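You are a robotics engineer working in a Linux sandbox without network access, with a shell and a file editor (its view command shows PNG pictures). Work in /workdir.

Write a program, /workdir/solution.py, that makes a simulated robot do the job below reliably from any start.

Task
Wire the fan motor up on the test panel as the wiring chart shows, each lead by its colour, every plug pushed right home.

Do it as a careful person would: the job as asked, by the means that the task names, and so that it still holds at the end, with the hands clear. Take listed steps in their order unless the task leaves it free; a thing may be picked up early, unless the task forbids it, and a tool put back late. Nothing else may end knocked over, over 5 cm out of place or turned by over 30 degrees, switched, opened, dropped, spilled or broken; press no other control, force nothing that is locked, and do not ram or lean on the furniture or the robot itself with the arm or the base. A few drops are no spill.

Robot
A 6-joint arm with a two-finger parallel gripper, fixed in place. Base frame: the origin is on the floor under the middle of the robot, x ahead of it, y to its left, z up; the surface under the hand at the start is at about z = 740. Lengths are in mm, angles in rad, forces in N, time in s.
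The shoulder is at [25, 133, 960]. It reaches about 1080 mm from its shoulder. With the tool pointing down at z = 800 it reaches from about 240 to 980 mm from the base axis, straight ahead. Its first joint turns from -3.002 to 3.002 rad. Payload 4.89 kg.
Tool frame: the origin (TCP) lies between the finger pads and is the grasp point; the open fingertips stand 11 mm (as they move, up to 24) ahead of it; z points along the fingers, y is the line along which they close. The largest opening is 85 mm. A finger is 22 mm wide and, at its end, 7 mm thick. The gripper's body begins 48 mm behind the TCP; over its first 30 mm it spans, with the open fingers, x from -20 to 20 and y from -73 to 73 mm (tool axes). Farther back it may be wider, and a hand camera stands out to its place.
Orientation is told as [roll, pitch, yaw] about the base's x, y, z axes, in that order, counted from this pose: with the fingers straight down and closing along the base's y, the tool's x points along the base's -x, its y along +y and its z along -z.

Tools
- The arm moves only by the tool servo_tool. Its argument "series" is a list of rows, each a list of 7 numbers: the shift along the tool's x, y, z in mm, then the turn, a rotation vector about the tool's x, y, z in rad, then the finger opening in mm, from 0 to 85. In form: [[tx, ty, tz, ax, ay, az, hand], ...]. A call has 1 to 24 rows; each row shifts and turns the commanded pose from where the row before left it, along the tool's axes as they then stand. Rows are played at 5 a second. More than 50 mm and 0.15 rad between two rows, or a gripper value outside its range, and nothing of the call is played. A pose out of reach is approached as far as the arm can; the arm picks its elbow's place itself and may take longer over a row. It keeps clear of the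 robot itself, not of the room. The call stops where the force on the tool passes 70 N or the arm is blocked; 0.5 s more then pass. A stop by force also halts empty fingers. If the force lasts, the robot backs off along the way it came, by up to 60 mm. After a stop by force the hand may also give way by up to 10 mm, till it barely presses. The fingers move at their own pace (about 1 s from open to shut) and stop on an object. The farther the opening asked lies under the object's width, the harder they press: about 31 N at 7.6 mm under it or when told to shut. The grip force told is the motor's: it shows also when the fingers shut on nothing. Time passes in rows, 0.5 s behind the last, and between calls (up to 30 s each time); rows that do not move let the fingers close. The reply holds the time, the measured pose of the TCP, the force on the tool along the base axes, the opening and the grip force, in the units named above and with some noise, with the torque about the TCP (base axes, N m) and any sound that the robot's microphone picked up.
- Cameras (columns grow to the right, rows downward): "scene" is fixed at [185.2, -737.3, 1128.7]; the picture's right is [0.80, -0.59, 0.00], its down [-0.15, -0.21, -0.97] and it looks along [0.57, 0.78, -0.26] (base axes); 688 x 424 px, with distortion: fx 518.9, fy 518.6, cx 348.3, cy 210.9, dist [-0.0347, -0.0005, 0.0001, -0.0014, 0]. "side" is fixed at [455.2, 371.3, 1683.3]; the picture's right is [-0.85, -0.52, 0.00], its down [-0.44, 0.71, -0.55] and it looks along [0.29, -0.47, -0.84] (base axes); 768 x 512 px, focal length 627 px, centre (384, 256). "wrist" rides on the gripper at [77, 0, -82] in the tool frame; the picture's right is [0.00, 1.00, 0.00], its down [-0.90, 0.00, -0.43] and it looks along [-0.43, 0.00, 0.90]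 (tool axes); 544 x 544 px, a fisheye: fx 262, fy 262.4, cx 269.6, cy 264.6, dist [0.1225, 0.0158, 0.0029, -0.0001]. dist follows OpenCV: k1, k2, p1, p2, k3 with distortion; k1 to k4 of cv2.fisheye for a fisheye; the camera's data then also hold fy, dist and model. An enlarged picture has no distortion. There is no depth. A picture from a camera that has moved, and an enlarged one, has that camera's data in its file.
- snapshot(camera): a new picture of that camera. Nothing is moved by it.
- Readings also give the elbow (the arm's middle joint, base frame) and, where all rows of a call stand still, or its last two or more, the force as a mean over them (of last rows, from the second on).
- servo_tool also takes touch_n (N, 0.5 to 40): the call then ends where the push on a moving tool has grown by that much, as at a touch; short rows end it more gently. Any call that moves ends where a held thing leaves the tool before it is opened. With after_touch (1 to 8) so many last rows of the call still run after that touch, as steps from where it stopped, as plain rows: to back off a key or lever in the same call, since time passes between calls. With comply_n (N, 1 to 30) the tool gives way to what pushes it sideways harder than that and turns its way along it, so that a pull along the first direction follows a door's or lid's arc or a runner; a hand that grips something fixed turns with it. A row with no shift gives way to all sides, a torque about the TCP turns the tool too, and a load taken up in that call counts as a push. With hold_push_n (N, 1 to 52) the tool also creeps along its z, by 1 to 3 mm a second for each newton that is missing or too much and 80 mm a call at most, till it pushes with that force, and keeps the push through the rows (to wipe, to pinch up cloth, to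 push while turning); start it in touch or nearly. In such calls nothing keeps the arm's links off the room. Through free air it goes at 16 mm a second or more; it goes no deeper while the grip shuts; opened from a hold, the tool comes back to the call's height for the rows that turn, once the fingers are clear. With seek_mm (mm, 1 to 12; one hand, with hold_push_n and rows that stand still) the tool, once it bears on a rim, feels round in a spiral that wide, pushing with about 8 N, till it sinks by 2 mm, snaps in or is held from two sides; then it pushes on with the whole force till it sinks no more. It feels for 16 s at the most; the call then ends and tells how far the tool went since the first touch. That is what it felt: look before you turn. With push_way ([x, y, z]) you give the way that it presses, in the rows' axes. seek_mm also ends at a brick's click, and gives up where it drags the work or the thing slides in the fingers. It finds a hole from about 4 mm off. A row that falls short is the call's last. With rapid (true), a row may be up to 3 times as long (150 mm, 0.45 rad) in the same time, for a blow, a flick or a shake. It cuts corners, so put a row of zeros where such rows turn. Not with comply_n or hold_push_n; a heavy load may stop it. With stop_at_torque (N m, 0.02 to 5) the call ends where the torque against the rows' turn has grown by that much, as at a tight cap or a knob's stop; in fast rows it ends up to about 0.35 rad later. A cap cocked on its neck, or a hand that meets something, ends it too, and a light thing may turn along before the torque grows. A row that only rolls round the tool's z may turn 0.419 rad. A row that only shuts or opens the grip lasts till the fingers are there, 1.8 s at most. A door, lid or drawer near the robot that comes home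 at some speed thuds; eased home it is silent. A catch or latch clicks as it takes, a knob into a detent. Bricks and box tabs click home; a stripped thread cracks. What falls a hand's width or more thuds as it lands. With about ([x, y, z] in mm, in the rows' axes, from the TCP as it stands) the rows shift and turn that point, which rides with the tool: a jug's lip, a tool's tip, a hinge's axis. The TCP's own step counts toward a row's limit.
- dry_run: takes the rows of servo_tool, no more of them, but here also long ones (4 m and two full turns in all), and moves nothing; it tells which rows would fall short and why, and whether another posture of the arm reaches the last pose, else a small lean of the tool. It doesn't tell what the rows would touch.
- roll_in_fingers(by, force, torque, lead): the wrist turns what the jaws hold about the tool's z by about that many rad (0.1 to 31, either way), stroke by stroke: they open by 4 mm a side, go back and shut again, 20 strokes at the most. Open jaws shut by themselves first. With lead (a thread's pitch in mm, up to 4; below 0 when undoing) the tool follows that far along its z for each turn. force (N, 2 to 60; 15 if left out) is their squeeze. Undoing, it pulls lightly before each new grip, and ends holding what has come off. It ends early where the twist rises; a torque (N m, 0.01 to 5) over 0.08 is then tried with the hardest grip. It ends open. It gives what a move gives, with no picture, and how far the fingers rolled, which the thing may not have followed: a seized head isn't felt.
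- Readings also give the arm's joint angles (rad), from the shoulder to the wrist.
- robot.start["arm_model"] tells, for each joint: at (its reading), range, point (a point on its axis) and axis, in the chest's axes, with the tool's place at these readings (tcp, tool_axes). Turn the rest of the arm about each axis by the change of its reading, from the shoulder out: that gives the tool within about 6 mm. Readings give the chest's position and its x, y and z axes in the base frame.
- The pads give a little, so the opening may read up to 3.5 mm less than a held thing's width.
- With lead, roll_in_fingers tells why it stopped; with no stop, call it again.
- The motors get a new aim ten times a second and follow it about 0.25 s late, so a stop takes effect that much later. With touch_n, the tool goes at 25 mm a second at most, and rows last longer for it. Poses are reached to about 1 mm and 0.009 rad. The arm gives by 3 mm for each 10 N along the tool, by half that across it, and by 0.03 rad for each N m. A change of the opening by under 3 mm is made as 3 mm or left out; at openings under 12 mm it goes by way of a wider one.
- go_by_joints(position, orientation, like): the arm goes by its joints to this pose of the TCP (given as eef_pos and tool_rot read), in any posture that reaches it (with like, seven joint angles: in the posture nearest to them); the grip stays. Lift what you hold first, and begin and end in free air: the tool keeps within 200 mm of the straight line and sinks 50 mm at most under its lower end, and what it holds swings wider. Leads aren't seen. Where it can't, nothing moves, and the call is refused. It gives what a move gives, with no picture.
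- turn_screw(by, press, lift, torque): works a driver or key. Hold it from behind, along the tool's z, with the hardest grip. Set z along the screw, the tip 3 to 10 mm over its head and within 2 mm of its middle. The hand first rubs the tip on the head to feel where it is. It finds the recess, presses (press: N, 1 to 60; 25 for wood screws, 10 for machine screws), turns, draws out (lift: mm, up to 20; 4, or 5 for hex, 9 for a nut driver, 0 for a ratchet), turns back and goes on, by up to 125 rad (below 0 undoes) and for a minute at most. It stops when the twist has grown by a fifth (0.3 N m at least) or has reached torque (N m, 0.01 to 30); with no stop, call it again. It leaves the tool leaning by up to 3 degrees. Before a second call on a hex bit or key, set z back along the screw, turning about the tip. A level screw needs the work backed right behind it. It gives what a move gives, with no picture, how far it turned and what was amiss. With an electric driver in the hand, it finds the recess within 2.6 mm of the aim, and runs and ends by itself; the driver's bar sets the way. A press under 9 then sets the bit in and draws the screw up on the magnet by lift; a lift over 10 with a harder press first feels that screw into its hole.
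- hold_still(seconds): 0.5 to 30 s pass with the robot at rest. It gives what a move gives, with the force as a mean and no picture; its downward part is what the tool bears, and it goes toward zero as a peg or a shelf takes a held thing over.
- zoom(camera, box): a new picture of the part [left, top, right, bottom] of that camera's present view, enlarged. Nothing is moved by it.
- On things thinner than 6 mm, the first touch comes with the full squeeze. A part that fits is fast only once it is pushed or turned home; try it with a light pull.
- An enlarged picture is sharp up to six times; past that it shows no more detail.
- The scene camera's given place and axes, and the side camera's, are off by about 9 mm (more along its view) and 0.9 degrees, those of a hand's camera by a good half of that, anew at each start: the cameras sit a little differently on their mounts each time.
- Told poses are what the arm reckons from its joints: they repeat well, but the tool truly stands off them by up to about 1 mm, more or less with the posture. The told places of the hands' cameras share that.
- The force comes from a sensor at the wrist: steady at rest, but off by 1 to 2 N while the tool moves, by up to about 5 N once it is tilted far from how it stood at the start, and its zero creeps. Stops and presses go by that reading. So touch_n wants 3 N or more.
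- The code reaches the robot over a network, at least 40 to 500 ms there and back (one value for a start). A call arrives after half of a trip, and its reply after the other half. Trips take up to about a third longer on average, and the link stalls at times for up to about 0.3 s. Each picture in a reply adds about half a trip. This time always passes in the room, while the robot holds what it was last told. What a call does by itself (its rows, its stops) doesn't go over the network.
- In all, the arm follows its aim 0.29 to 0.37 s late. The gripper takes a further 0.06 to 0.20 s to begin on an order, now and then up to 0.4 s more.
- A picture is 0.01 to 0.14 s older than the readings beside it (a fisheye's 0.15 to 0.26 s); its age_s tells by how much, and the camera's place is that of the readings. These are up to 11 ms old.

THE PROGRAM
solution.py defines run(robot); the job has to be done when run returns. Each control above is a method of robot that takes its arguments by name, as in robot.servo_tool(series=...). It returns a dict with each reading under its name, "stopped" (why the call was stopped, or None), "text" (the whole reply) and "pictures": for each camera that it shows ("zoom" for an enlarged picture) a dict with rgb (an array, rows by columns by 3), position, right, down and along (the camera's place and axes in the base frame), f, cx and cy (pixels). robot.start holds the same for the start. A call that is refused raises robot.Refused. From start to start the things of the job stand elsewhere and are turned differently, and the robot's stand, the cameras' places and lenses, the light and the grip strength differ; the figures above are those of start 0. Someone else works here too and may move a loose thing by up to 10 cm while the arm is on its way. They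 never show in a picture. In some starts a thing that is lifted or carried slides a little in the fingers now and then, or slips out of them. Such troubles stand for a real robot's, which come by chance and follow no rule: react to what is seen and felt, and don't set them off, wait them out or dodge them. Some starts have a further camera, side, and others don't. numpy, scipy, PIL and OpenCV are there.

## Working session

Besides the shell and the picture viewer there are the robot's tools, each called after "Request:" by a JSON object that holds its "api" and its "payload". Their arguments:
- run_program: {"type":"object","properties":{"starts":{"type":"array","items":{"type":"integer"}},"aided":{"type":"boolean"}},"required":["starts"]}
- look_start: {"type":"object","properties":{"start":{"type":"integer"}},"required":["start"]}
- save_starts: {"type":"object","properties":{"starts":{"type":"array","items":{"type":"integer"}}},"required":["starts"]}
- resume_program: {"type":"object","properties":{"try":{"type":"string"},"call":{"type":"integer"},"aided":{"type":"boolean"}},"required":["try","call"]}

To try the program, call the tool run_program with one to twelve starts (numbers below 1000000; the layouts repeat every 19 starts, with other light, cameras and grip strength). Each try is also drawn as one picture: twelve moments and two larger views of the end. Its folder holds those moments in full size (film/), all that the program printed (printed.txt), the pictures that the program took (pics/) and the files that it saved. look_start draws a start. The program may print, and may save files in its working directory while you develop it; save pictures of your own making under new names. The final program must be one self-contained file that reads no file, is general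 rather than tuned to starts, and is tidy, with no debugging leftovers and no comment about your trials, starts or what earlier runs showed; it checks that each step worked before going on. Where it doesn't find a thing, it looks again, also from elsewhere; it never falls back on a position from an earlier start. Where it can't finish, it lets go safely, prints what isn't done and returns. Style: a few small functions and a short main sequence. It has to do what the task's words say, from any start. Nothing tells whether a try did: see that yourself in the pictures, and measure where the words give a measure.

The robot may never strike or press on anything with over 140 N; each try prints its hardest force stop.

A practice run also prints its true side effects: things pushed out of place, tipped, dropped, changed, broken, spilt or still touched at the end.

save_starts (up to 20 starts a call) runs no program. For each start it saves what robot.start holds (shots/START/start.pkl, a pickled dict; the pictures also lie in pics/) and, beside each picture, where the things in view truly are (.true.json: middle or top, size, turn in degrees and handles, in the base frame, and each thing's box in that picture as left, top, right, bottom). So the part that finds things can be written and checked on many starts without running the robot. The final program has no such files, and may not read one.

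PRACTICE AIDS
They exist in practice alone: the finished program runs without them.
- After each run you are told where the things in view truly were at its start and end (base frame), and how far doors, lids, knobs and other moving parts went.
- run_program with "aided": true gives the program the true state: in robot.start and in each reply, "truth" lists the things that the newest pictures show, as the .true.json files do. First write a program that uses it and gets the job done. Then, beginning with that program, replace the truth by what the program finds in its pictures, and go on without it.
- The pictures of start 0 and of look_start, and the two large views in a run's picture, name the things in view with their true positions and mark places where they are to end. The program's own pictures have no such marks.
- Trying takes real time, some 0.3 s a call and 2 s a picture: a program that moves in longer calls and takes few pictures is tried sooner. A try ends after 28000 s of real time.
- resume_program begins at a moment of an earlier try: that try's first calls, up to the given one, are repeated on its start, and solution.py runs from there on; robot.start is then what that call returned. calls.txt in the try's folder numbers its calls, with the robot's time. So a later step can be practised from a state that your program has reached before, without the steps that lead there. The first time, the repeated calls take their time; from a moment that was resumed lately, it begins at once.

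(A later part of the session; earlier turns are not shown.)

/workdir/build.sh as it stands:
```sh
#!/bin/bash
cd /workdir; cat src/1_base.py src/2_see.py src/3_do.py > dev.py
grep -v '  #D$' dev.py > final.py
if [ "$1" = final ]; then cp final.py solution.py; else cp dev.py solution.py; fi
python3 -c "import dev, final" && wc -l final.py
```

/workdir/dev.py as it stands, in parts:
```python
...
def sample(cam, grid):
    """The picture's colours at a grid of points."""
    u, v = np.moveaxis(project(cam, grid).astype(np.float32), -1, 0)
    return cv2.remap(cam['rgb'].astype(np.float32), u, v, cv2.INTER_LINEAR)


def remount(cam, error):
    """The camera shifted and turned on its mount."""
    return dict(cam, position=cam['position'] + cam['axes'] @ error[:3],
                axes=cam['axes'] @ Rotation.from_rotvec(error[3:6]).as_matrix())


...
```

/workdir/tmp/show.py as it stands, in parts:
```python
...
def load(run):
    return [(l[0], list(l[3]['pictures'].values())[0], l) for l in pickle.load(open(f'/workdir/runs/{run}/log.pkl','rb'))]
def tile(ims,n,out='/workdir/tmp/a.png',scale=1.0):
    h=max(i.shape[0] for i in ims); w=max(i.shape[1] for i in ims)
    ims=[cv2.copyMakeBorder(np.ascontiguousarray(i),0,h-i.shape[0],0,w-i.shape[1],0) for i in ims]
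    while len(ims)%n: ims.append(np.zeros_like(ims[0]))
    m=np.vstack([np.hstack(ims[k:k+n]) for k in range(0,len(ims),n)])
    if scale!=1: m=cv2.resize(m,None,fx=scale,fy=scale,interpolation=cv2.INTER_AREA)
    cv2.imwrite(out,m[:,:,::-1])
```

Request:
{"api": "run_program", "payload": {"starts": [64,65,66,67,68,69,70,71,72,73,74,75], "aided": true}}

```text
start 64: the program ran to its end; ended at 823 s after 430 calls; force stops 0; side effects: none; picture: runs/017_start64/film.png
truly, at the start (base frame, mm): red test lead middle [625.0, -6.0, 744.0]; red plug middle [739.0, 47.0, 747.0], turned -92.0 degrees; red plug middle [735.0, -69.0, 747.0], turned -93.0 degrees; yellow test lead middle [693.0, -315.0, 743.0]; yellow plug middle [793.0, -239.0, 747.0], turned -80.0 degrees; yellow plug middle [813.0, -353.0, 747.0], turned -80.0 degrees; blue test lead middle [652.0, 336.0, 743.0]; blue plug middle [779.0, 337.0, 747.0], turned -117.0 degrees; blue plug middle [726.0, 234.0, 747.0], turned -117.0 degrees; black test lead middle [695.0, -68.0, 743.0]; black plug middle [809.0, -14.0, 747.0], turned -92.0 degrees; black plug middle [805.0, -130.0, 747.0], turned -92.0 degrees
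truly, at the end (base frame, mm): red test lead middle [739.0, 137.0, 757.0]; red plug middle [849.0, 195.0, 776.0], turned -90.0 degrees; red plug middle [849.0, 76.0, 776.0], turned -90.0 degrees; yellow test lead middle [742.0, -51.0, 757.0]; yellow plug middle [849.0, 30.0, 776.0], turned -90.0 degrees; yellow plug middle [849.0, -135.0, 776.0], turned -90.0 degrees; blue test lead middle [742.0, -97.0, 759.0]; blue plug middle [849.0, -16.0, 776.0], turned -90.0 degrees; blue plug middle [849.0, -181.0, 776.0], turned -91.0 degrees; black test lead middle [752.0, 29.0, 759.0]; black plug middle [849.0, 145.0, 776.0], turned -90.0 degrees; black plug middle [849.0, -89.0, 776.0], turned -90.0 degrees; wiring chart middle [1013.0, 163.0, 873.0], turned -88.0 degrees

start 65: the program ran to its end; ended at 958 s after 438 calls; force stops 0; side effects: none; picture: runs/017_start65/film.png
truly, at the start (base frame, mm): red test lead middle [570.0, 174.0, 743.0]; red plug middle [699.0, 221.0, 747.0], turned -115.0 degrees; red plug middle [650.0, 116.0, 747.0], turned -115.0 degrees; yellow test lead middle [505.0, -115.0, 744.0]; yellow plug middle [597.0, -29.0, 747.0], turned -74.0 degrees; yellow plug middle [629.0, -141.0, 747.0], turned -75.0 degrees; blue test lead middle [454.0, 241.0, 743.0]; blue plug middle [573.0, 285.0, 747.0], turned -97.0 degrees; blue plug middle [559.0, 170.0, 747.0], turned -97.0 degrees; black test lead middle [584.0, -136.0, 743.0]; black plug middle [679.0, -53.0, 747.0], turned -76.0 degrees; black plug middle [707.0, -165.0, 747.0], turned -76.0 degrees; wiring chart middle [919.0, 199.0, 873.0], turned -90.0 degrees
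truly, at the end (base frame, mm): red test lead middle [654.0, 147.0, 758.0]; red plug middle [749.0, 245.0, 776.0], turned -90.0 degrees; red plug middle [749.0, 126.0, 776.0], turned -90.0 degrees; yellow test lead middle [642.0, -3.0, 757.0]; yellow plug middle [749.0, 80.0, 776.0], turned -90.0 degrees; yellow plug middle [749.0, -85.0, 776.0], turned -90.0 degrees; blue test lead middle [642.0, -46.0, 758.0]; blue plug middle [749.0, 34.0, 776.0], turned -90.0 degrees; blue plug middle [749.0, -131.0, 776.0], turned -91.0 degrees; black test lead middle [651.0, 78.0, 759.0]; black plug middle [749.0, 195.0, 776.0], turned -90.0 degrees; black plug middle [749.0, -39.0, 776.0], turned -90.0 degrees; wiring chart middle [919.0, 199.0, 873.0], turned -90.0 degrees

start 66: the program ran to its end; ended at 776 s after 413 calls; force stops 0; side effects: none; picture: runs/017_start66/film.png
truly, at the start (base frame, mm): red test lead middle [538.0, 169.0, 743.0]; red plug middle [663.0, 184.0, 747.0], turned -111.0 degrees; red plug middle [622.0, 75.0, 747.0], turned -111.0 degrees; yellow test lead middle [504.0, -223.0, 743.0]; yellow plug middle [571.0, -116.0, 747.0], turned -59.0 degrees; yellow plug middle [630.0, -216.0, 747.0], turned -59.0 degrees; blue test lead middle [667.0, 449.0, 743.0]; blue plug middle [794.0, 459.0, 747.0], turned -113.0 degrees; blue plug middle [748.0, 352.0, 747.0], turned -113.0 degrees; black test lead middle [564.0, -43.0, 743.0]; black plug middle [681.0, 5.0, 747.0], turned -95.0 degrees; black plug middle [671.0, -111.0, 747.0], turned -95.0 degrees
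truly, at the end (base frame, mm): red test lead middle [639.0, 185.0, 757.0]; red plug middle [749.0, 245.0, 776.0], turned -90.0 degrees; red plug middle [749.0, 126.0, 776.0], turned -90.0 degrees; yellow test lead middle [642.0, -2.0, 757.0]; yellow plug middle [749.0, 80.0, 776.0], turned -90.0 degrees; yellow plug middle [749.0, -85.0, 776.0], turned -90.0 degrees; blue test lead middle [642.0, -48.0, 763.0]; blue plug middle [749.0, -131.0, 776.0], turned 90.0 degrees; blue plug middle [749.0, 34.0, 776.0], turned 90.0 degrees; black test lead middle [651.0, 78.0, 759.0]; black plug middle [749.0, 195.0, 776.0], turned -90.0 degrees; black plug middle [749.0, -39.0, 776.0], turned -90.0 degrees; wiring chart middle [914.0, 205.0, 873.0], turned -90.0 degrees

start 67: the program ran to its end; ended at 736 s after 398 calls; force stops 0; side effects: none; picture: runs/017_start67/film.png
truly, at the start (base frame, mm): red test lead middle [652.0, 118.0, 743.0]; red plug middle [777.0, 133.0, 747.0], turned -110.0 degrees; red plug middle [737.0, 24.0, 747.0], turned -110.0 degrees; yellow test lead middle [634.0, -350.0, 743.0]; yellow plug middle [722.0, -259.0, 747.0], turned -71.0 degrees; yellow plug middle [759.0, -369.0, 747.0], turned -71.0 degrees; blue test lead middle [750.0, 327.0, 743.0]; blue plug middle [874.0, 354.0, 747.0], turned -105.0 degrees; blue plug middle [843.0, 242.0, 747.0], turned -105.0 degrees; black test lead middle [670.0, -208.0, 743.0]; black plug middle [743.0, -104.0, 747.0], turned -62.0 degrees; black plug middle [797.0, -207.0, 747.0], turned -62.0 degrees; wide washer middle [710.0, -487.0, 757.0], turned -90.0 degrees
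truly, at the end (base frame, mm): red test lead middle [739.0, 84.0, 757.0]; red plug middle [849.0, 145.0, 776.0], turned -90.0 degrees; red plug middle [849.0, 26.0, 776.0], turned -90.0 degrees; yellow test lead middle [743.0, -102.0, 757.0]; yellow plug middle [849.0, -20.0, 776.0], turned -90.0 degrees; yellow plug middle [849.0, -185.0, 776.0], turned -90.0 degrees; blue test lead middle [742.0, -150.0, 759.0]; blue plug middle [849.0, -66.0, 776.0], turned -90.0 degrees; blue plug middle [849.0, -231.0, 776.0], turned -90.0 degrees; black test lead middle [751.0, -22.0, 759.0]; black plug middle [849.0, 95.0, 776.0], turned -90.0 degrees; black plug middle [849.0, -139.0, 776.0], turned -90.0 degrees; wiring chart middle [1021.0, 119.0, 873.0], turned -90.0 degrees

start 68: the program ran to its end; ended at 994 s after 477 calls; force stops 0; side effects: none; picture: runs/017_start68/film.png
truly, at the start (base frame, mm): red test lead middle [547.0, 65.0, 744.0]; red plug middle [628.0, 164.0, 747.0], turned -69.0 degrees; red plug middle [671.0, 56.0, 747.0], turned -65.0 degrees; yellow test lead middle [577.0, -304.0, 743.0]; yellow plug middle [684.0, -237.0, 747.0], turned -85.0 degrees; yellow plug middle [693.0, -352.0, 747.0], turned -85.0 degrees; blue test lead middle [573.0, 174.0, 745.0]; blue plug middle [668.0, 275.0, 747.0], turned -68.0 degrees; blue plug middle [685.0, 161.0, 747.0], turned -61.0 degrees; black test lead middle [583.0, 57.0, 745.0]; black plug middle [701.0, 104.0, 747.0], turned -94.0 degrees; black plug middle [688.0, -9.0, 747.0], turned -95.0 degrees
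truly, at the end (base frame, mm): red test lead middle [639.0, 134.0, 758.0]; red plug middle [749.0, 195.0, 776.0], turned -90.0 degrees; red plug middle [749.0, 76.0, 776.0], turned -90.0 degrees; yellow test lead middle [642.0, -53.0, 758.0]; yellow plug middle [749.0, 30.0, 776.0], turned -90.0 degrees; yellow plug middle [749.0, -135.0, 776.0], turned -90.0 degrees; blue test lead middle [641.0, -98.0, 759.0]; blue plug middle [749.0, -16.0, 776.0], turned -90.0 degrees; blue plug middle [749.0, -181.0, 776.0], turned -90.0 degrees; black test lead middle [651.0, 28.0, 760.0]; black plug middle [749.0, 145.0, 776.0], turned -90.0 degrees; black plug middle [749.0, -89.0, 776.0], turned -90.0 degrees; wiring chart middle [917.0, 160.0, 873.0], turned -89.0 degrees

start 69: the program ran to its end; ended at 898 s after 412 calls; force stops 0; side effects: none; picture: runs/017_start69/film.png
truly, at the start (base frame, mm): red test lead middle [551.0, 121.0, 743.0]; red plug middle [657.0, 189.0, 747.0], turned -85.0 degrees; red plug middle [668.0, 73.0, 747.0], turned -85.0 degrees; yellow test lead middle [598.0, -206.0, 743.0]; yellow plug middle [712.0, -153.0, 747.0], turned -93.0 degrees; yellow plug middle [707.0, -269.0, 747.0], turned -93.0 degrees; blue test lead middle [497.0, 314.0, 743.0]; blue plug middle [599.0, 388.0, 747.0], turned -82.0 degrees; blue plug middle [616.0, 273.0, 747.0], turned -82.0 degrees; black test lead middle [590.0, 1.0, 743.0]; black plug middle [712.0, 32.0, 747.0], turned -103.0 degrees; black plug middle [686.0, -81.0, 747.0], turned -103.0 degrees; wide washer middle [610.0, -387.0, 757.0], turned -90.0 degrees
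truly, at the end (base frame, mm): red test lead middle [639.0, 184.0, 757.0]; red plug middle [749.0, 245.0, 776.0], turned -90.0 degrees; red plug middle [749.0, 126.0, 776.0], turned -90.0 degrees; yellow test lead middle [642.0, -2.0, 758.0]; yellow plug middle [749.0, 80.0, 776.0], turned -90.0 degrees; yellow plug middle [749.0, -85.0, 776.0], turned -90.0 degrees; blue test lead middle [641.0, -46.0, 759.0]; blue plug middle [749.0, 34.0, 776.0], turned -90.0 degrees; blue plug middle [749.0, -131.0, 776.0], turned -90.0 degrees; black test lead middle [651.0, 78.0, 759.0]; black plug middle [749.0, 195.0, 776.0], turned -90.0 degrees; black plug middle [749.0, -39.0, 776.0], turned -90.0 degrees; wiring chart middle [921.0, 219.0, 873.0], turned -91.0 degrees

start 70: the program ran to its end; ended at 982 s after 478 calls; force stops 0; side effects: none; picture: runs/017_start70/film.png
truly, at the start (base frame, mm): red test lead middle [659.0, -184.0, 745.0]; red plug middle [727.0, -71.0, 747.0], turned -50.0 degrees; red plug middle [775.0, -167.0, 747.0], turned -52.0 degrees; yellow test lead middle [654.0, -309.0, 743.0]; yellow plug middle [775.0, -269.0, 747.0], turned -99.0 degrees; yellow plug middle [756.0, -384.0, 747.0], turned -99.0 degrees; blue test lead middle [621.0, 106.0, 743.0]; blue plug middle [677.0, 219.0, 747.0], turned -54.0 degrees; blue plug middle [745.0, 125.0, 747.0], turned -54.0 degrees; black test lead middle [649.0, -167.0, 743.0]; black plug middle [766.0, -116.0, 747.0], turned -93.0 degrees; black plug middle [756.0, -234.0, 747.0], turned -98.0 degrees; wide washer middle [710.0, -537.0, 757.0], turned -90.0 degrees; wide washer middle [710.0, -613.0, 757.0], turned -90.0 degrees; wing nut middle [770.0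, -537.0, 757.0], turned -105.0 degrees
truly, at the end (base frame, mm): red test lead middle [740.0, 37.0, 758.0]; red plug middle [849.0, 95.0, 776.0], turned -90.0 degrees; red plug middle [849.0, -24.0, 776.0], turned -90.0 degrees; yellow test lead middle [742.0, -153.0, 758.0]; yellow plug middle [849.0, -70.0, 776.0], turned -90.0 degrees; yellow plug middle [849.0, -235.0, 776.0], turned -90.0 degrees; blue test lead middle [742.0, -198.0, 759.0]; blue plug middle [849.0, -116.0, 776.0], turned -90.0 degrees; blue plug middle [849.0, -281.0, 776.0], turned -90.0 degrees; black test lead middle [751.0, -72.0, 760.0]; black plug middle [849.0, 45.0, 776.0], turned -90.0 degrees; black plug middle [849.0, -189.0, 776.0], turned -90.0 degrees; wiring chart middle [1014.0, 55.0, 873.0], turned -90.0 degrees

start 71: the program ran to its end; ended at 771 s after 400 calls; force stops 0; side effects: none; picture: runs/017_start71/film.png
truly, at the start (base frame, mm): red test lead middle [565.0, 62.0, 743.0]; red plug middle [685.0, 99.0, 747.0], turned -100.0 degrees; red plug middle [665.0, -15.0, 747.0], turned -100.0 degrees; yellow test lead middle [498.0, -264.0, 743.0]; yellow plug middle [618.0, -224.0, 747.0], turned -99.0 degrees; yellow plug middle [600.0, -339.0, 747.0], turned -99.0 degrees; blue test lead middle [630.0, 295.0, 743.0]; blue plug middle [756.0, 291.0, 747.0], turned -119.0 degrees; blue plug middle [700.0, 190.0, 747.0], turned -119.0 degrees; black test lead middle [561.0, -145.0, 743.0]; black plug middle [664.0, -72.0, 747.0], turned -82.0 degrees; black plug middle [681.0, -187.0, 747.0], turned -82.0 degrees
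truly, at the end (base frame, mm): red test lead middle [639.0, 84.0, 757.0]; red plug middle [749.0, 145.0, 776.0], turned -90.0 degrees; red plug middle [749.0, 26.0, 776.0], turned -90.0 degrees; yellow test lead middle [642.0, -103.0, 757.0]; yellow plug middle [749.0, -20.0, 776.0], turned -90.0 degrees; yellow plug middle [749.0, -185.0, 776.0], turned -90.0 degrees; blue test lead middle [642.0, -150.0, 759.0]; blue plug middle [749.0, -66.0, 776.0], turned -90.0 degrees; blue plug middle [749.0, -231.0, 776.0], turned -90.0 degrees; black test lead middle [651.0, -22.0, 759.0]; black plug middle [749.0, 95.0, 776.0], turned -90.0 degrees; black plug middle [749.0, -139.0, 776.0], turned -90.0 degrees; wiring chart middle [918.0, 129.0, 873.0], turned -89.0 degrees

start 72: the program ran to its end; ended at 771 s after 416 calls; force stops 0; side effects: none; picture: runs/017_start72/film.png
truly, at the start (base frame, mm): red test lead middle [534.0, 170.0, 743.0]; red plug middle [640.0, 239.0, 747.0], turned -84.0 degrees; red plug middle [652.0, 124.0, 747.0], turned -84.0 degrees; yellow test lead middle [570.0, -105.0, 743.0]; yellow plug middle [696.0, -96.0, 747.0], turned -113.0 degrees; yellow plug middle [650.0, -202.0, 747.0], turned -113.0 degrees; blue test lead middle [532.0, 343.0, 743.0]; blue plug middle [615.0, 438.0, 747.0], turned -69.0 degrees; blue plug middle [658.0, 330.0, 747.0], turned -69.0 degrees; black test lead middle [574.0, 14.0, 743.0]; black plug middle [684.0, 75.0, 747.0], turned -88.0 degrees; black plug middle [688.0, -41.0, 747.0], turned -89.0 degrees
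truly, at the end (base frame, mm): red test lead middle [639.0, 234.0, 757.0]; red plug middle [749.0, 295.0, 776.0], turned -90.0 degrees; red plug middle [749.0, 176.0, 776.0], turned -90.0 degrees; yellow test lead middle [642.0, 49.0, 757.0]; yellow plug middle [749.0, 130.0, 776.0], turned -90.0 degrees; yellow plug middle [749.0, -35.0, 776.0], turned -90.0 degrees; blue test lead middle [642.0, 3.0, 759.0]; blue plug middle [749.0, 84.0, 776.0], turned -90.0 degrees; blue plug middle [749.0, -81.0, 776.0], turned -90.0 degrees; black test lead middle [651.0, 128.0, 759.0]; black plug middle [749.0, 245.0, 776.0], turned -90.0 degrees; black plug middle [749.0, 11.0, 776.0], turned -90.0 degrees; wiring chart middle [917.0, 255.0, 873.0], turned -88.0 degrees

start 73: the program ran to its end; ended at 1028 s after 475 calls; force stops 0; side effects: none; picture: runs/017_start73/film.png
truly, at the start (base frame, mm): red test lead middle [558.0, 82.0, 745.0]; red plug middle [682.0, 97.0, 747.0], turned -108.0 degrees; red plug middle [644.0, -11.0, 747.0], turned -110.0 degrees; yellow test lead middle [585.0, -282.0, 743.0]; yellow plug middle [704.0, -241.0, 747.0], turned -98.0 degrees; yellow plug middle [687.0, -356.0, 747.0], turned -98.0 degrees; blue test lead middle [565.0, 203.0, 745.0]; blue plug middle [636.0, 309.0, 747.0], turned -63.0 degrees; blue plug middle [689.0, 207.0, 747.0], turned -61.0 degrees; black test lead middle [580.0, 17.0, 743.0]; black plug middle [702.0, 52.0, 747.0], turned -101.0 degrees; black plug middle [679.0, -62.0, 747.0], turned -101.0 degrees
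truly, at the end (base frame, mm): red test lead middle [639.0, 85.0, 757.0]; red plug middle [749.0, 145.0, 776.0], turned -90.0 degrees; red plug middle [749.0, 26.0, 776.0], turned -90.0 degrees; yellow test lead middle [642.0, -103.0, 757.0]; yellow plug middle [749.0, -20.0, 776.0], turned -90.0 degrees; yellow plug middle [749.0, -185.0, 776.0], turned -90.0 degrees; blue test lead middle [642.0, -148.0, 759.0]; blue plug middle [749.0, -66.0, 776.0], turned -90.0 degrees; blue plug middle [749.0, -231.0, 776.0], turned -90.0 degrees; black test lead middle [651.0, -21.0, 759.0]; black plug middle [749.0, 95.0, 776.0], turned -90.0 degrees; black plug middle [749.0, -139.0, 776.0], turned -90.0 degrees; wiring chart middle [915.0, 137.0, 873.0], turned -91.0 degrees

start 74: the program ran to its end; ended at 769 s after 412 calls; force stops 0; side effects: none; picture: runs/017_start74/film.png
truly, at the start (base frame, mm): red test lead middle [670.0, -104.0, 743.0]; red plug middle [747.0, -2.0, 747.0], turned -66.0 degrees; red plug middle [795.0, -107.0, 747.0], turned -64.0 degrees; yellow test lead middle [674.0, -392.0, 743.0]; yellow plug middle [730.0, -281.0, 747.0], turned -53.0 degrees; yellow plug middle [801.0, -374.0, 747.0], turned -53.0 degrees; blue test lead middle [738.0, 281.0, 743.0]; blue plug middle [842.0, 353.0, 747.0], turned -83.0 degrees; blue plug middle [857.0, 237.0, 747.0], turned -83.0 degrees; black test lead middle [693.0, -104.0, 744.0]; black plug middle [814.0, -62.0, 747.0], turned -100.0 degrees; black plug middle [793.0, -189.0, 747.0], turned -103.0 degrees; wide washer middle [710.0, -487.0, 757.0], turned -90.0 degrees
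truly, at the end (base frame, mm): red test lead middle [739.0, 87.0, 757.0]; red plug middle [849.0, 145.0, 776.0], turned -90.0 degrees; red plug middle [849.0, 26.0, 776.0], turned -90.0 degrees; yellow test lead middle [742.0, -102.0, 759.0]; yellow plug middle [849.0, -20.0, 776.0], turned -90.0 degrees; yellow plug middle [849.0, -185.0, 776.0], turned -90.0 degrees; blue test lead middle [742.0, -149.0, 759.0]; blue plug middle [849.0, -66.0, 776.0], turned -90.0 degrees; blue plug middle [849.0, -231.0, 776.0], turned -90.0 degrees; black test lead middle [752.0, -20.0, 761.0]; black plug middle [849.0, 95.0, 776.0], turned -90.0 degrees; black plug middle [849.0, -139.0, 776.0], turned -90.0 degrees; wiring chart middle [1016.0, 108.0, 873.0], turned -89.0 degrees

start 75: the program ran to its end; ended at 947 s after 506 calls; force stops 0; side effects: none; picture: runs/017_start75/film.png
truly, at the start (base frame, mm): red test lead middle [574.0, 175.0, 743.0]; red plug middle [699.0, 193.0, 747.0], turned -109.0 degrees; red plug middle [661.0, 83.0, 747.0], turned -109.0 degrees; yellow test lead middle [582.0, -132.0, 743.0]; yellow plug middle [673.0, -44.0, 747.0], turned -73.0 degrees; yellow plug middle [706.0, -155.0, 747.0], turned -73.0 degrees; blue test lead middle [534.0, 368.0, 743.0]; blue plug middle [658.0, 390.0, 747.0], turned -107.0 degrees; blue plug middle [624.0, 279.0, 747.0], turned -107.0 degrees; black test lead middle [548.0, 110.0, 744.0]; black plug middle [673.0, 131.0, 747.0], turned -108.0 degrees; black plug middle [637.0, 20.0, 747.0], turned -108.0 degrees
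truly, at the end (base frame, mm): red test lead middle [639.0, 184.0, 757.0]; red plug middle [749.0, 245.0, 776.0], turned -90.0 degrees; red plug middle [749.0, 126.0, 776.0], turned -90.0 degrees; yellow test lead middle [642.0, -1.0, 757.0]; yellow plug middle [749.0, 80.0, 776.0], turned -90.0 degrees; yellow plug middle [749.0, -85.0, 776.0], turned -90.0 degrees; blue test lead middle [642.0, -47.0, 759.0]; blue plug middle [749.0, 34.0, 776.0], turned -90.0 degrees; blue plug middle [749.0, -131.0, 776.0], turned -90.0 degrees; black test lead middle [652.0, 78.0, 759.0]; black plug middle [749.0, 195.0, 776.0], turned -90.0 degrees; black plug middle [749.0, -39.0, 776.0], turned -90.0 degrees; wiring chart middle [911.0, 203.0, 873.0], turned -90.0 degrees
```

```bash
cd /workdir; python3 tmp/sum.py runs/017_* | grep -E "^runs|SLIP|NOT|NONE|END|REACH| x |NOS" | cut -c1-250; cat runs/017_*/printed.txt | head
```

```text
runs/017_start64 cal0.16 
runs/017_start65 cal0.16 
runs/017_start66 cal0.19 
  black |95 mv-yel g3.2 SLIP  |115 g14.1 e5 s12 ok (-1.5)  |150 g14.1 e4 s11 ok (-1.5) 
  blue |274 mv-blu g3.2 THUD SLIP  |293 mv-blu g3.2  |315 g14.1 e1 s12 ok (-0.5)  |351 g14.1 e1 s10 ok (-1.0) 
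runs/017_start67 cal0.1 
runs/017_start68 cal0.26 
runs/017_start69 cal0.12 
runs/017_start70 cal0.14 
  red |25 mv-red x g2.7  |49 mv-bla g3.4  |70 mv-blu g3.4  |91 mv-red g3.4  |112 g14.1 e5 s12 ok (-1.0)  |145 g14.1 e5 s12 ok (-1.0) 
runs/017_start71 cal0.14 
runs/017_start72 cal0.11 
runs/017_start73 cal0.11 
runs/017_start74 cal0.13 
  yellow |207 mv-yel g3.2 SLIP  |227 g14.0 e5 s12 ok (-1.0)  |261 g14.0 e1 s12 ok (-0.5) 
runs/017_start75 cal0.19 
  red |25 mv-bla g2.8  |46 mv-blu g3.1  |67 g13.9 e3 s11 NOSNAP (4.0) ok (-0.5)  |122 g13.9 e3 s11 ok (0.0) 
  blue |366 mv-blu g3.1  |387 g13.9 e4 s12 NOSNAP (3.0) ok (-1.0)  |441 g13.9 e5 s12 ok (-1.0) 
```

```bash
cd /workdir; awk '($1>=80 && $1<=122) || ($1>=400 && $1<=441)' runs/017_start75/notes.txt | cut -c1-170
```

```text
  82   162      !  stopped in row 7: the force on the tool changed by as much as was asked; the commanded pos
  82   164   down -0.33 [0.6 0.2 0.4] [ 0.2 -0.1  2.7]
  83   166   shut 13.9 42.9 -0.03 [0.2 0.2 1. ]
  86   176   front [ 0.3 -0.1  0.2] [ 0.7  0.4 -0.4]
  87   176      !  stopped in row 9: the force on the tool changed by as much as was asked; the commanded pos
  87   178   enter 3.09 [-0.1 -1.3  0.8]
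  88   178      !  stopped in row 4: it sank and bears again, or is held from two sides; the commanded pose i
  88   182   seek 11.14 [17.7 -1.   1.4] 13.9
  89   183     press 8.82 [-0.1  0.1  0.6] [-120.    55.4] 13.9
  90   184     press 8.82 [-4.4 -0.6  1.5] [-120.    55.5] 13.9
  91   186     press 8.72 [-9.  -1.2  2.4] [-119.9   55.6] 13.9
  92   187     press 8.52 [-12.7   0.8   1.7] [-120.1   55.7] 13.9
  93   188     press 8.42 [-16.4   0.3   2.5] [-120.1   55.8] 13.9
  94   190     press 8.12 [-20.4  -0.2   3.3] [-120.2   56. ] 13.9
  95   191     press 7.92 [-22.3  -1.6   3.5] [-120.   56.] 13.9
  96   192     press 7.82 [-22.4   0.7  -0.1] [-120.2   56.1] 13.9
  97   194     press 7.72 [-25.8  -0.7   3.3] [-120.1   56. ] 13.9
  98   195     press 7.62 [-27.2   0.2   0.2] [-119.9   56.2] 13.9
  99   196     press 7.52 [-29.9  -1.4   2. ] [-119.8   56.1] 13.9
 100   198     press 7.22 [-31.1  -0.4  -1.2] [-119.8   56.2] 13.9
 100   198     pressed False 7.22 [-31.1  -0.4  -1.2]
 101   199   landed [12.2 -0.6  0.1]
 106   204   gap red -119.0 4.0 0.0 1.83 [(array([ -14.4, -120.1,   34.3]), 0.0, 91)]
 110   214     press 12.0 [ 0.2 -0.3  0. ] [-118.6   51. ] 6.8
 111   215     press 11.9 [-4.6 -0.8  0.9] [-118.5   51. ] 6.8
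 112   217     press 11.9 [-11.3  -0.3   1.6] [-118.6   50.9] 6.8
 113   218     press 11.5 [-14.9  -1.1   1.9] [-118.6   50.6] 6.8
 114   219     press 11.1 [-16.1  -0.4   1.2] [-118.8   50.6] 6.8
 115   219      ! snap 
 115   221     press 7.3 [-10.8  -0.3   0.6] [-118.8   50.8] 6.8
 116   222     pressed True 7.2 [-14.9  -0.9   1.3]
 122   229   gap red -119.0 -0.5 1.0 1.82 [(array([ -10.4, -120.1,   34.3]), -1.0, 91)]
 122   229 == red 3 [0]
 402   786      !  stopped in row 7: the force on the tool changed by as much as was asked; the commanded pos
 402   788   down -0.71 [ 0.6 -0.3  0.9] [-0.4 -0.1  2.3]
 403   789   shut 13.9 43.0 -0.42 [ 0.3 -0.7  1.3]
 407   806   front [-0.4 -0.5  0.4] [0.8 0.  0.2]
 408   806      !  stopped in row 10: the force on the tool changed by as much as was asked; the commanded po
 408   808   enter 4.0 [-0.4 -0.5  0.4]
 409   808      !  stopped in row 4: it sank and bears again, or is held from two sides; the commanded pose i
 409   812   seek 11.97 [18.7 -0.5  2. ] 13.9
 410   814     press 8.09 [-1.   0.2 -1. ] [-211.5   55.5] 13.9
 411   815     press 7.99 [-5.1 -0.2  0.5] [-211.5   55.5] 13.9
 412   816     press 7.79 [-11.2   0.1   1.9] [-211.5   55.7] 13.9
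 413   818     press 7.69 [-16.1  -0.    3.1] [-211.4   55.8] 13.9
 414   819     press 7.59 [-19.3  -0.6   2.1] [-211.4   56. ] 13.9
 415   820     press 7.49 [-21.8   0.2   2.5] [-211.5   56. ] 13.9
 416   822     press 7.49 [-24.4  -1.3   4.7] [-211.3   56. ] 13.9
 417   823     press 7.29 [-25.3  -0.3  -0.4] [-211.3   56.1] 13.9
 418   824     press 6.79 [-28.3   1.    3.2] [-211.6   55.9] 13.9
 419   826     press 6.59 [-30.   -0.5   0.2] [-211.5   56. ] 13.9
 419   826     pressed False 6.59 [-30.   -0.5   0.2]
 420   827   landed [12.9 -0.7  0.1]
 425   832   gap blue -211.0 3.0 0.5 1.83 [(array([ -14.2, -212.1,   34.3]), 0.0, 90)]
 429   842     press 11.0 [0.1 0.2 0. ] [-210.9   51.8] 7.1
 430   843     press 11.0 [-4.4 -0.2  0.9] [-210.8   51.9] 7.1
 431   844     press 11.0 [-9.  -0.7  1.5] [-210.6   51.9] 7.1
 432   846     press 10.9 [-11.8  -0.1   1.7] [-210.7   51.8] 7.1
 433   847     press 10.4 [-15.1  -0.2   0.7] [-210.8   52. ] 7.1
 434   847      ! snap 
 434   848     press 6.9 [-8.  -0.9 -0. ] [-210.8   52.1] 7.1
 435   850     pressed True 6.7 [-11.6  -1.7   0.2]
 441   856   gap blue -211.0 -1.0 1.0 1.82 [(array([ -10.2, -212.1,   34.3]), -1.0, 90)]
 441   856 == blue 2 [1]
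```

```bash
cd /workdir; python3 - <<'E'
from tmp.lib import *
ims=[]
for run in ('017_start64','017_start70'):
    cam=log(run,'chart')[0]['c']
    up_,across=np.mgrid[330:20:-0.5,-260:320:0.8]
    ims.append(S.sample(cam,57*S.X-across[...,None]*S.Y+up_[...,None]*np.array([0.461,0,0.887])).clip(0,255).astype(np.uint8))
tile(ims,2,scale=1.0)
E
```

```text
(no output)
```

View /workdir/tmp/a.png

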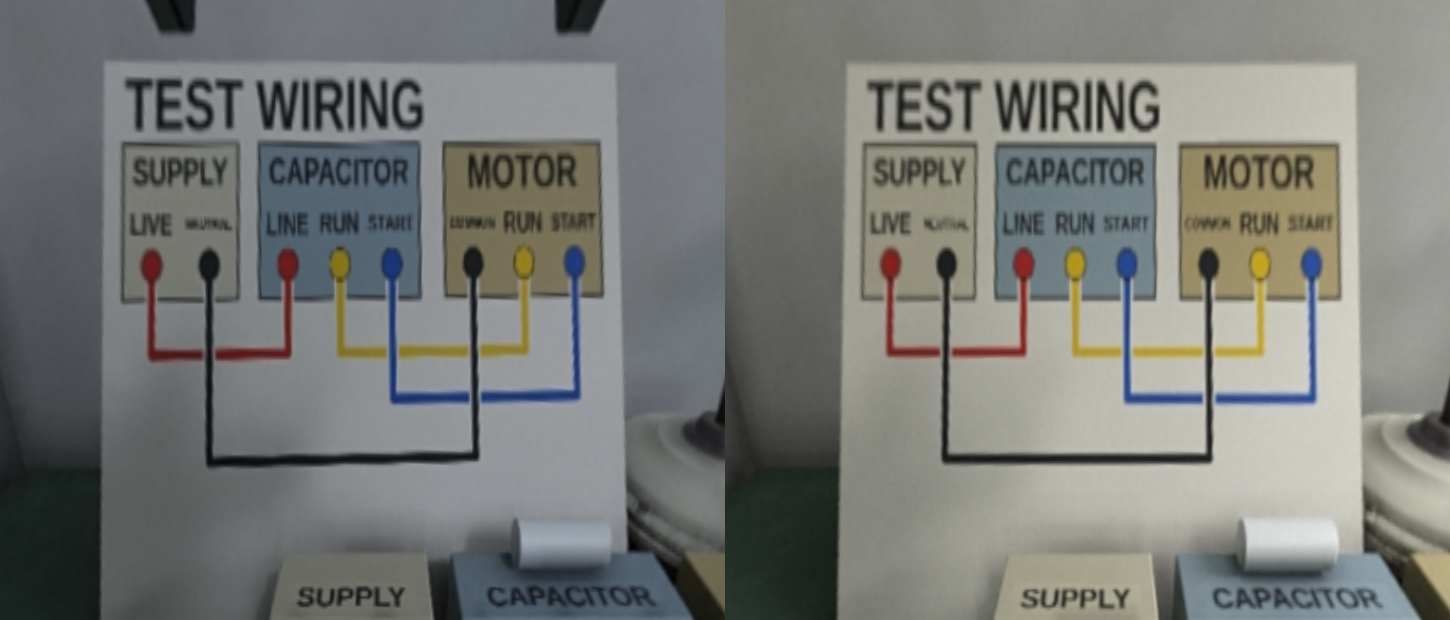

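```bash
cd /workdir; python3 - <<'E'
from tmp.lib import *
import glob,os
ims=[]
for st in range(57,76):
    run=os.path.basename(glob.glob(f'runs/01[67]_start{st}')[0])
    L=pickle.load(open(f'runs/{run}/log.pkl','rb')); o,T,mount=L['frame']
    cals=[l['c'] for l in L['log'] if l['name']=='cal']
    def tp(c): return S.remount(dict(c,position=T.T@(c['position']-o),axes=T.T@c['axes']),mount)
    z,y=np.mgrid[78:22:-0.6,30:-406:-0.6]
    P=y[...,None]*S.Y+z[...,None]*S.Z
    out=np.zeros(P.shape,np.float32); best=np.full(y.shape,np.inf)
    for c in map(tp,cals):
        r=(P-c['position'])@c['axes']; d=np.linalg.norm(r,axis=-1)
        ok=(r[...,1]<0.1*r[...,2])&(r[...,2]>0.55*d)&(d<best)
        out[ok]=S.sample(c,P)[ok]; best[ok]=d[ok]
    ims.append((out*170/np.percentile(out,90)).clip(0,255).astype(np.uint8))
ims.append(ims[0]*0)
tile(ims,2,scale=1.0)
E
```

```text
(no output)
```

View /workdir/tmp/a.png

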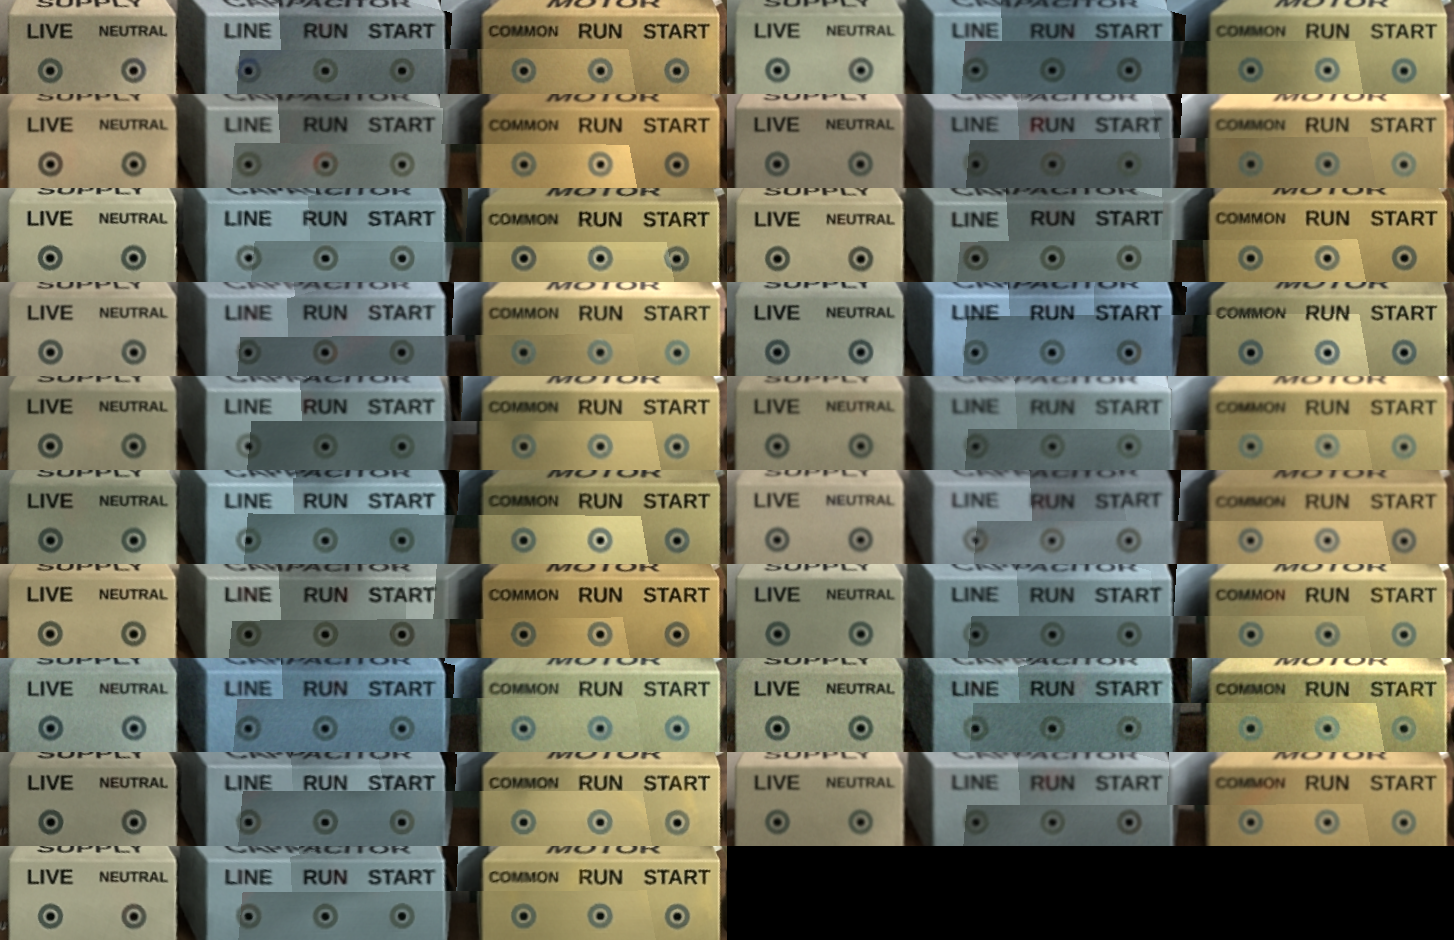

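```bash
cd /workdir; ./build.sh final; cmp final.py solution.py && echo same; ls runs/017_start66; head -5 runs/017_start66/calls.txt | cut -c1-300; sed -n 108,116p runs/017_start66/calls.txt | cut -c1-300; grep -n "!" runs/017_start66/notes.txt | grep -v -E "force on the tool|it sank|snap" | cut -c1-200
```

```text
758 final.py
same
calls.txt
film
film.png
log.pkl
notes.txt
pics
printed.txt
solution.py
1 2.3 s servo_tool
2 3.5 s hold_still
3 3.7 s snapshot
4 6.0 s servo_tool
5 7.2 s hold_still
108 153.4 s servo_tool
109 159.3 s servo_tool
110 161.5 s servo_tool
111 163.0 s servo_tool
112 176.3 s servo_tool
113 198.3 s servo_tool
114 199.6 s servo_tool
115 200.9 s servo_tool
116 204.3 s servo_tool
59: 113   176      !  stopped in row 13: the held thing left the tool; the commanded pose is now the measured on
167: 292   531      ! thud stopped in row 8: the held thing left the tool; the commanded pose is now the measured one
```

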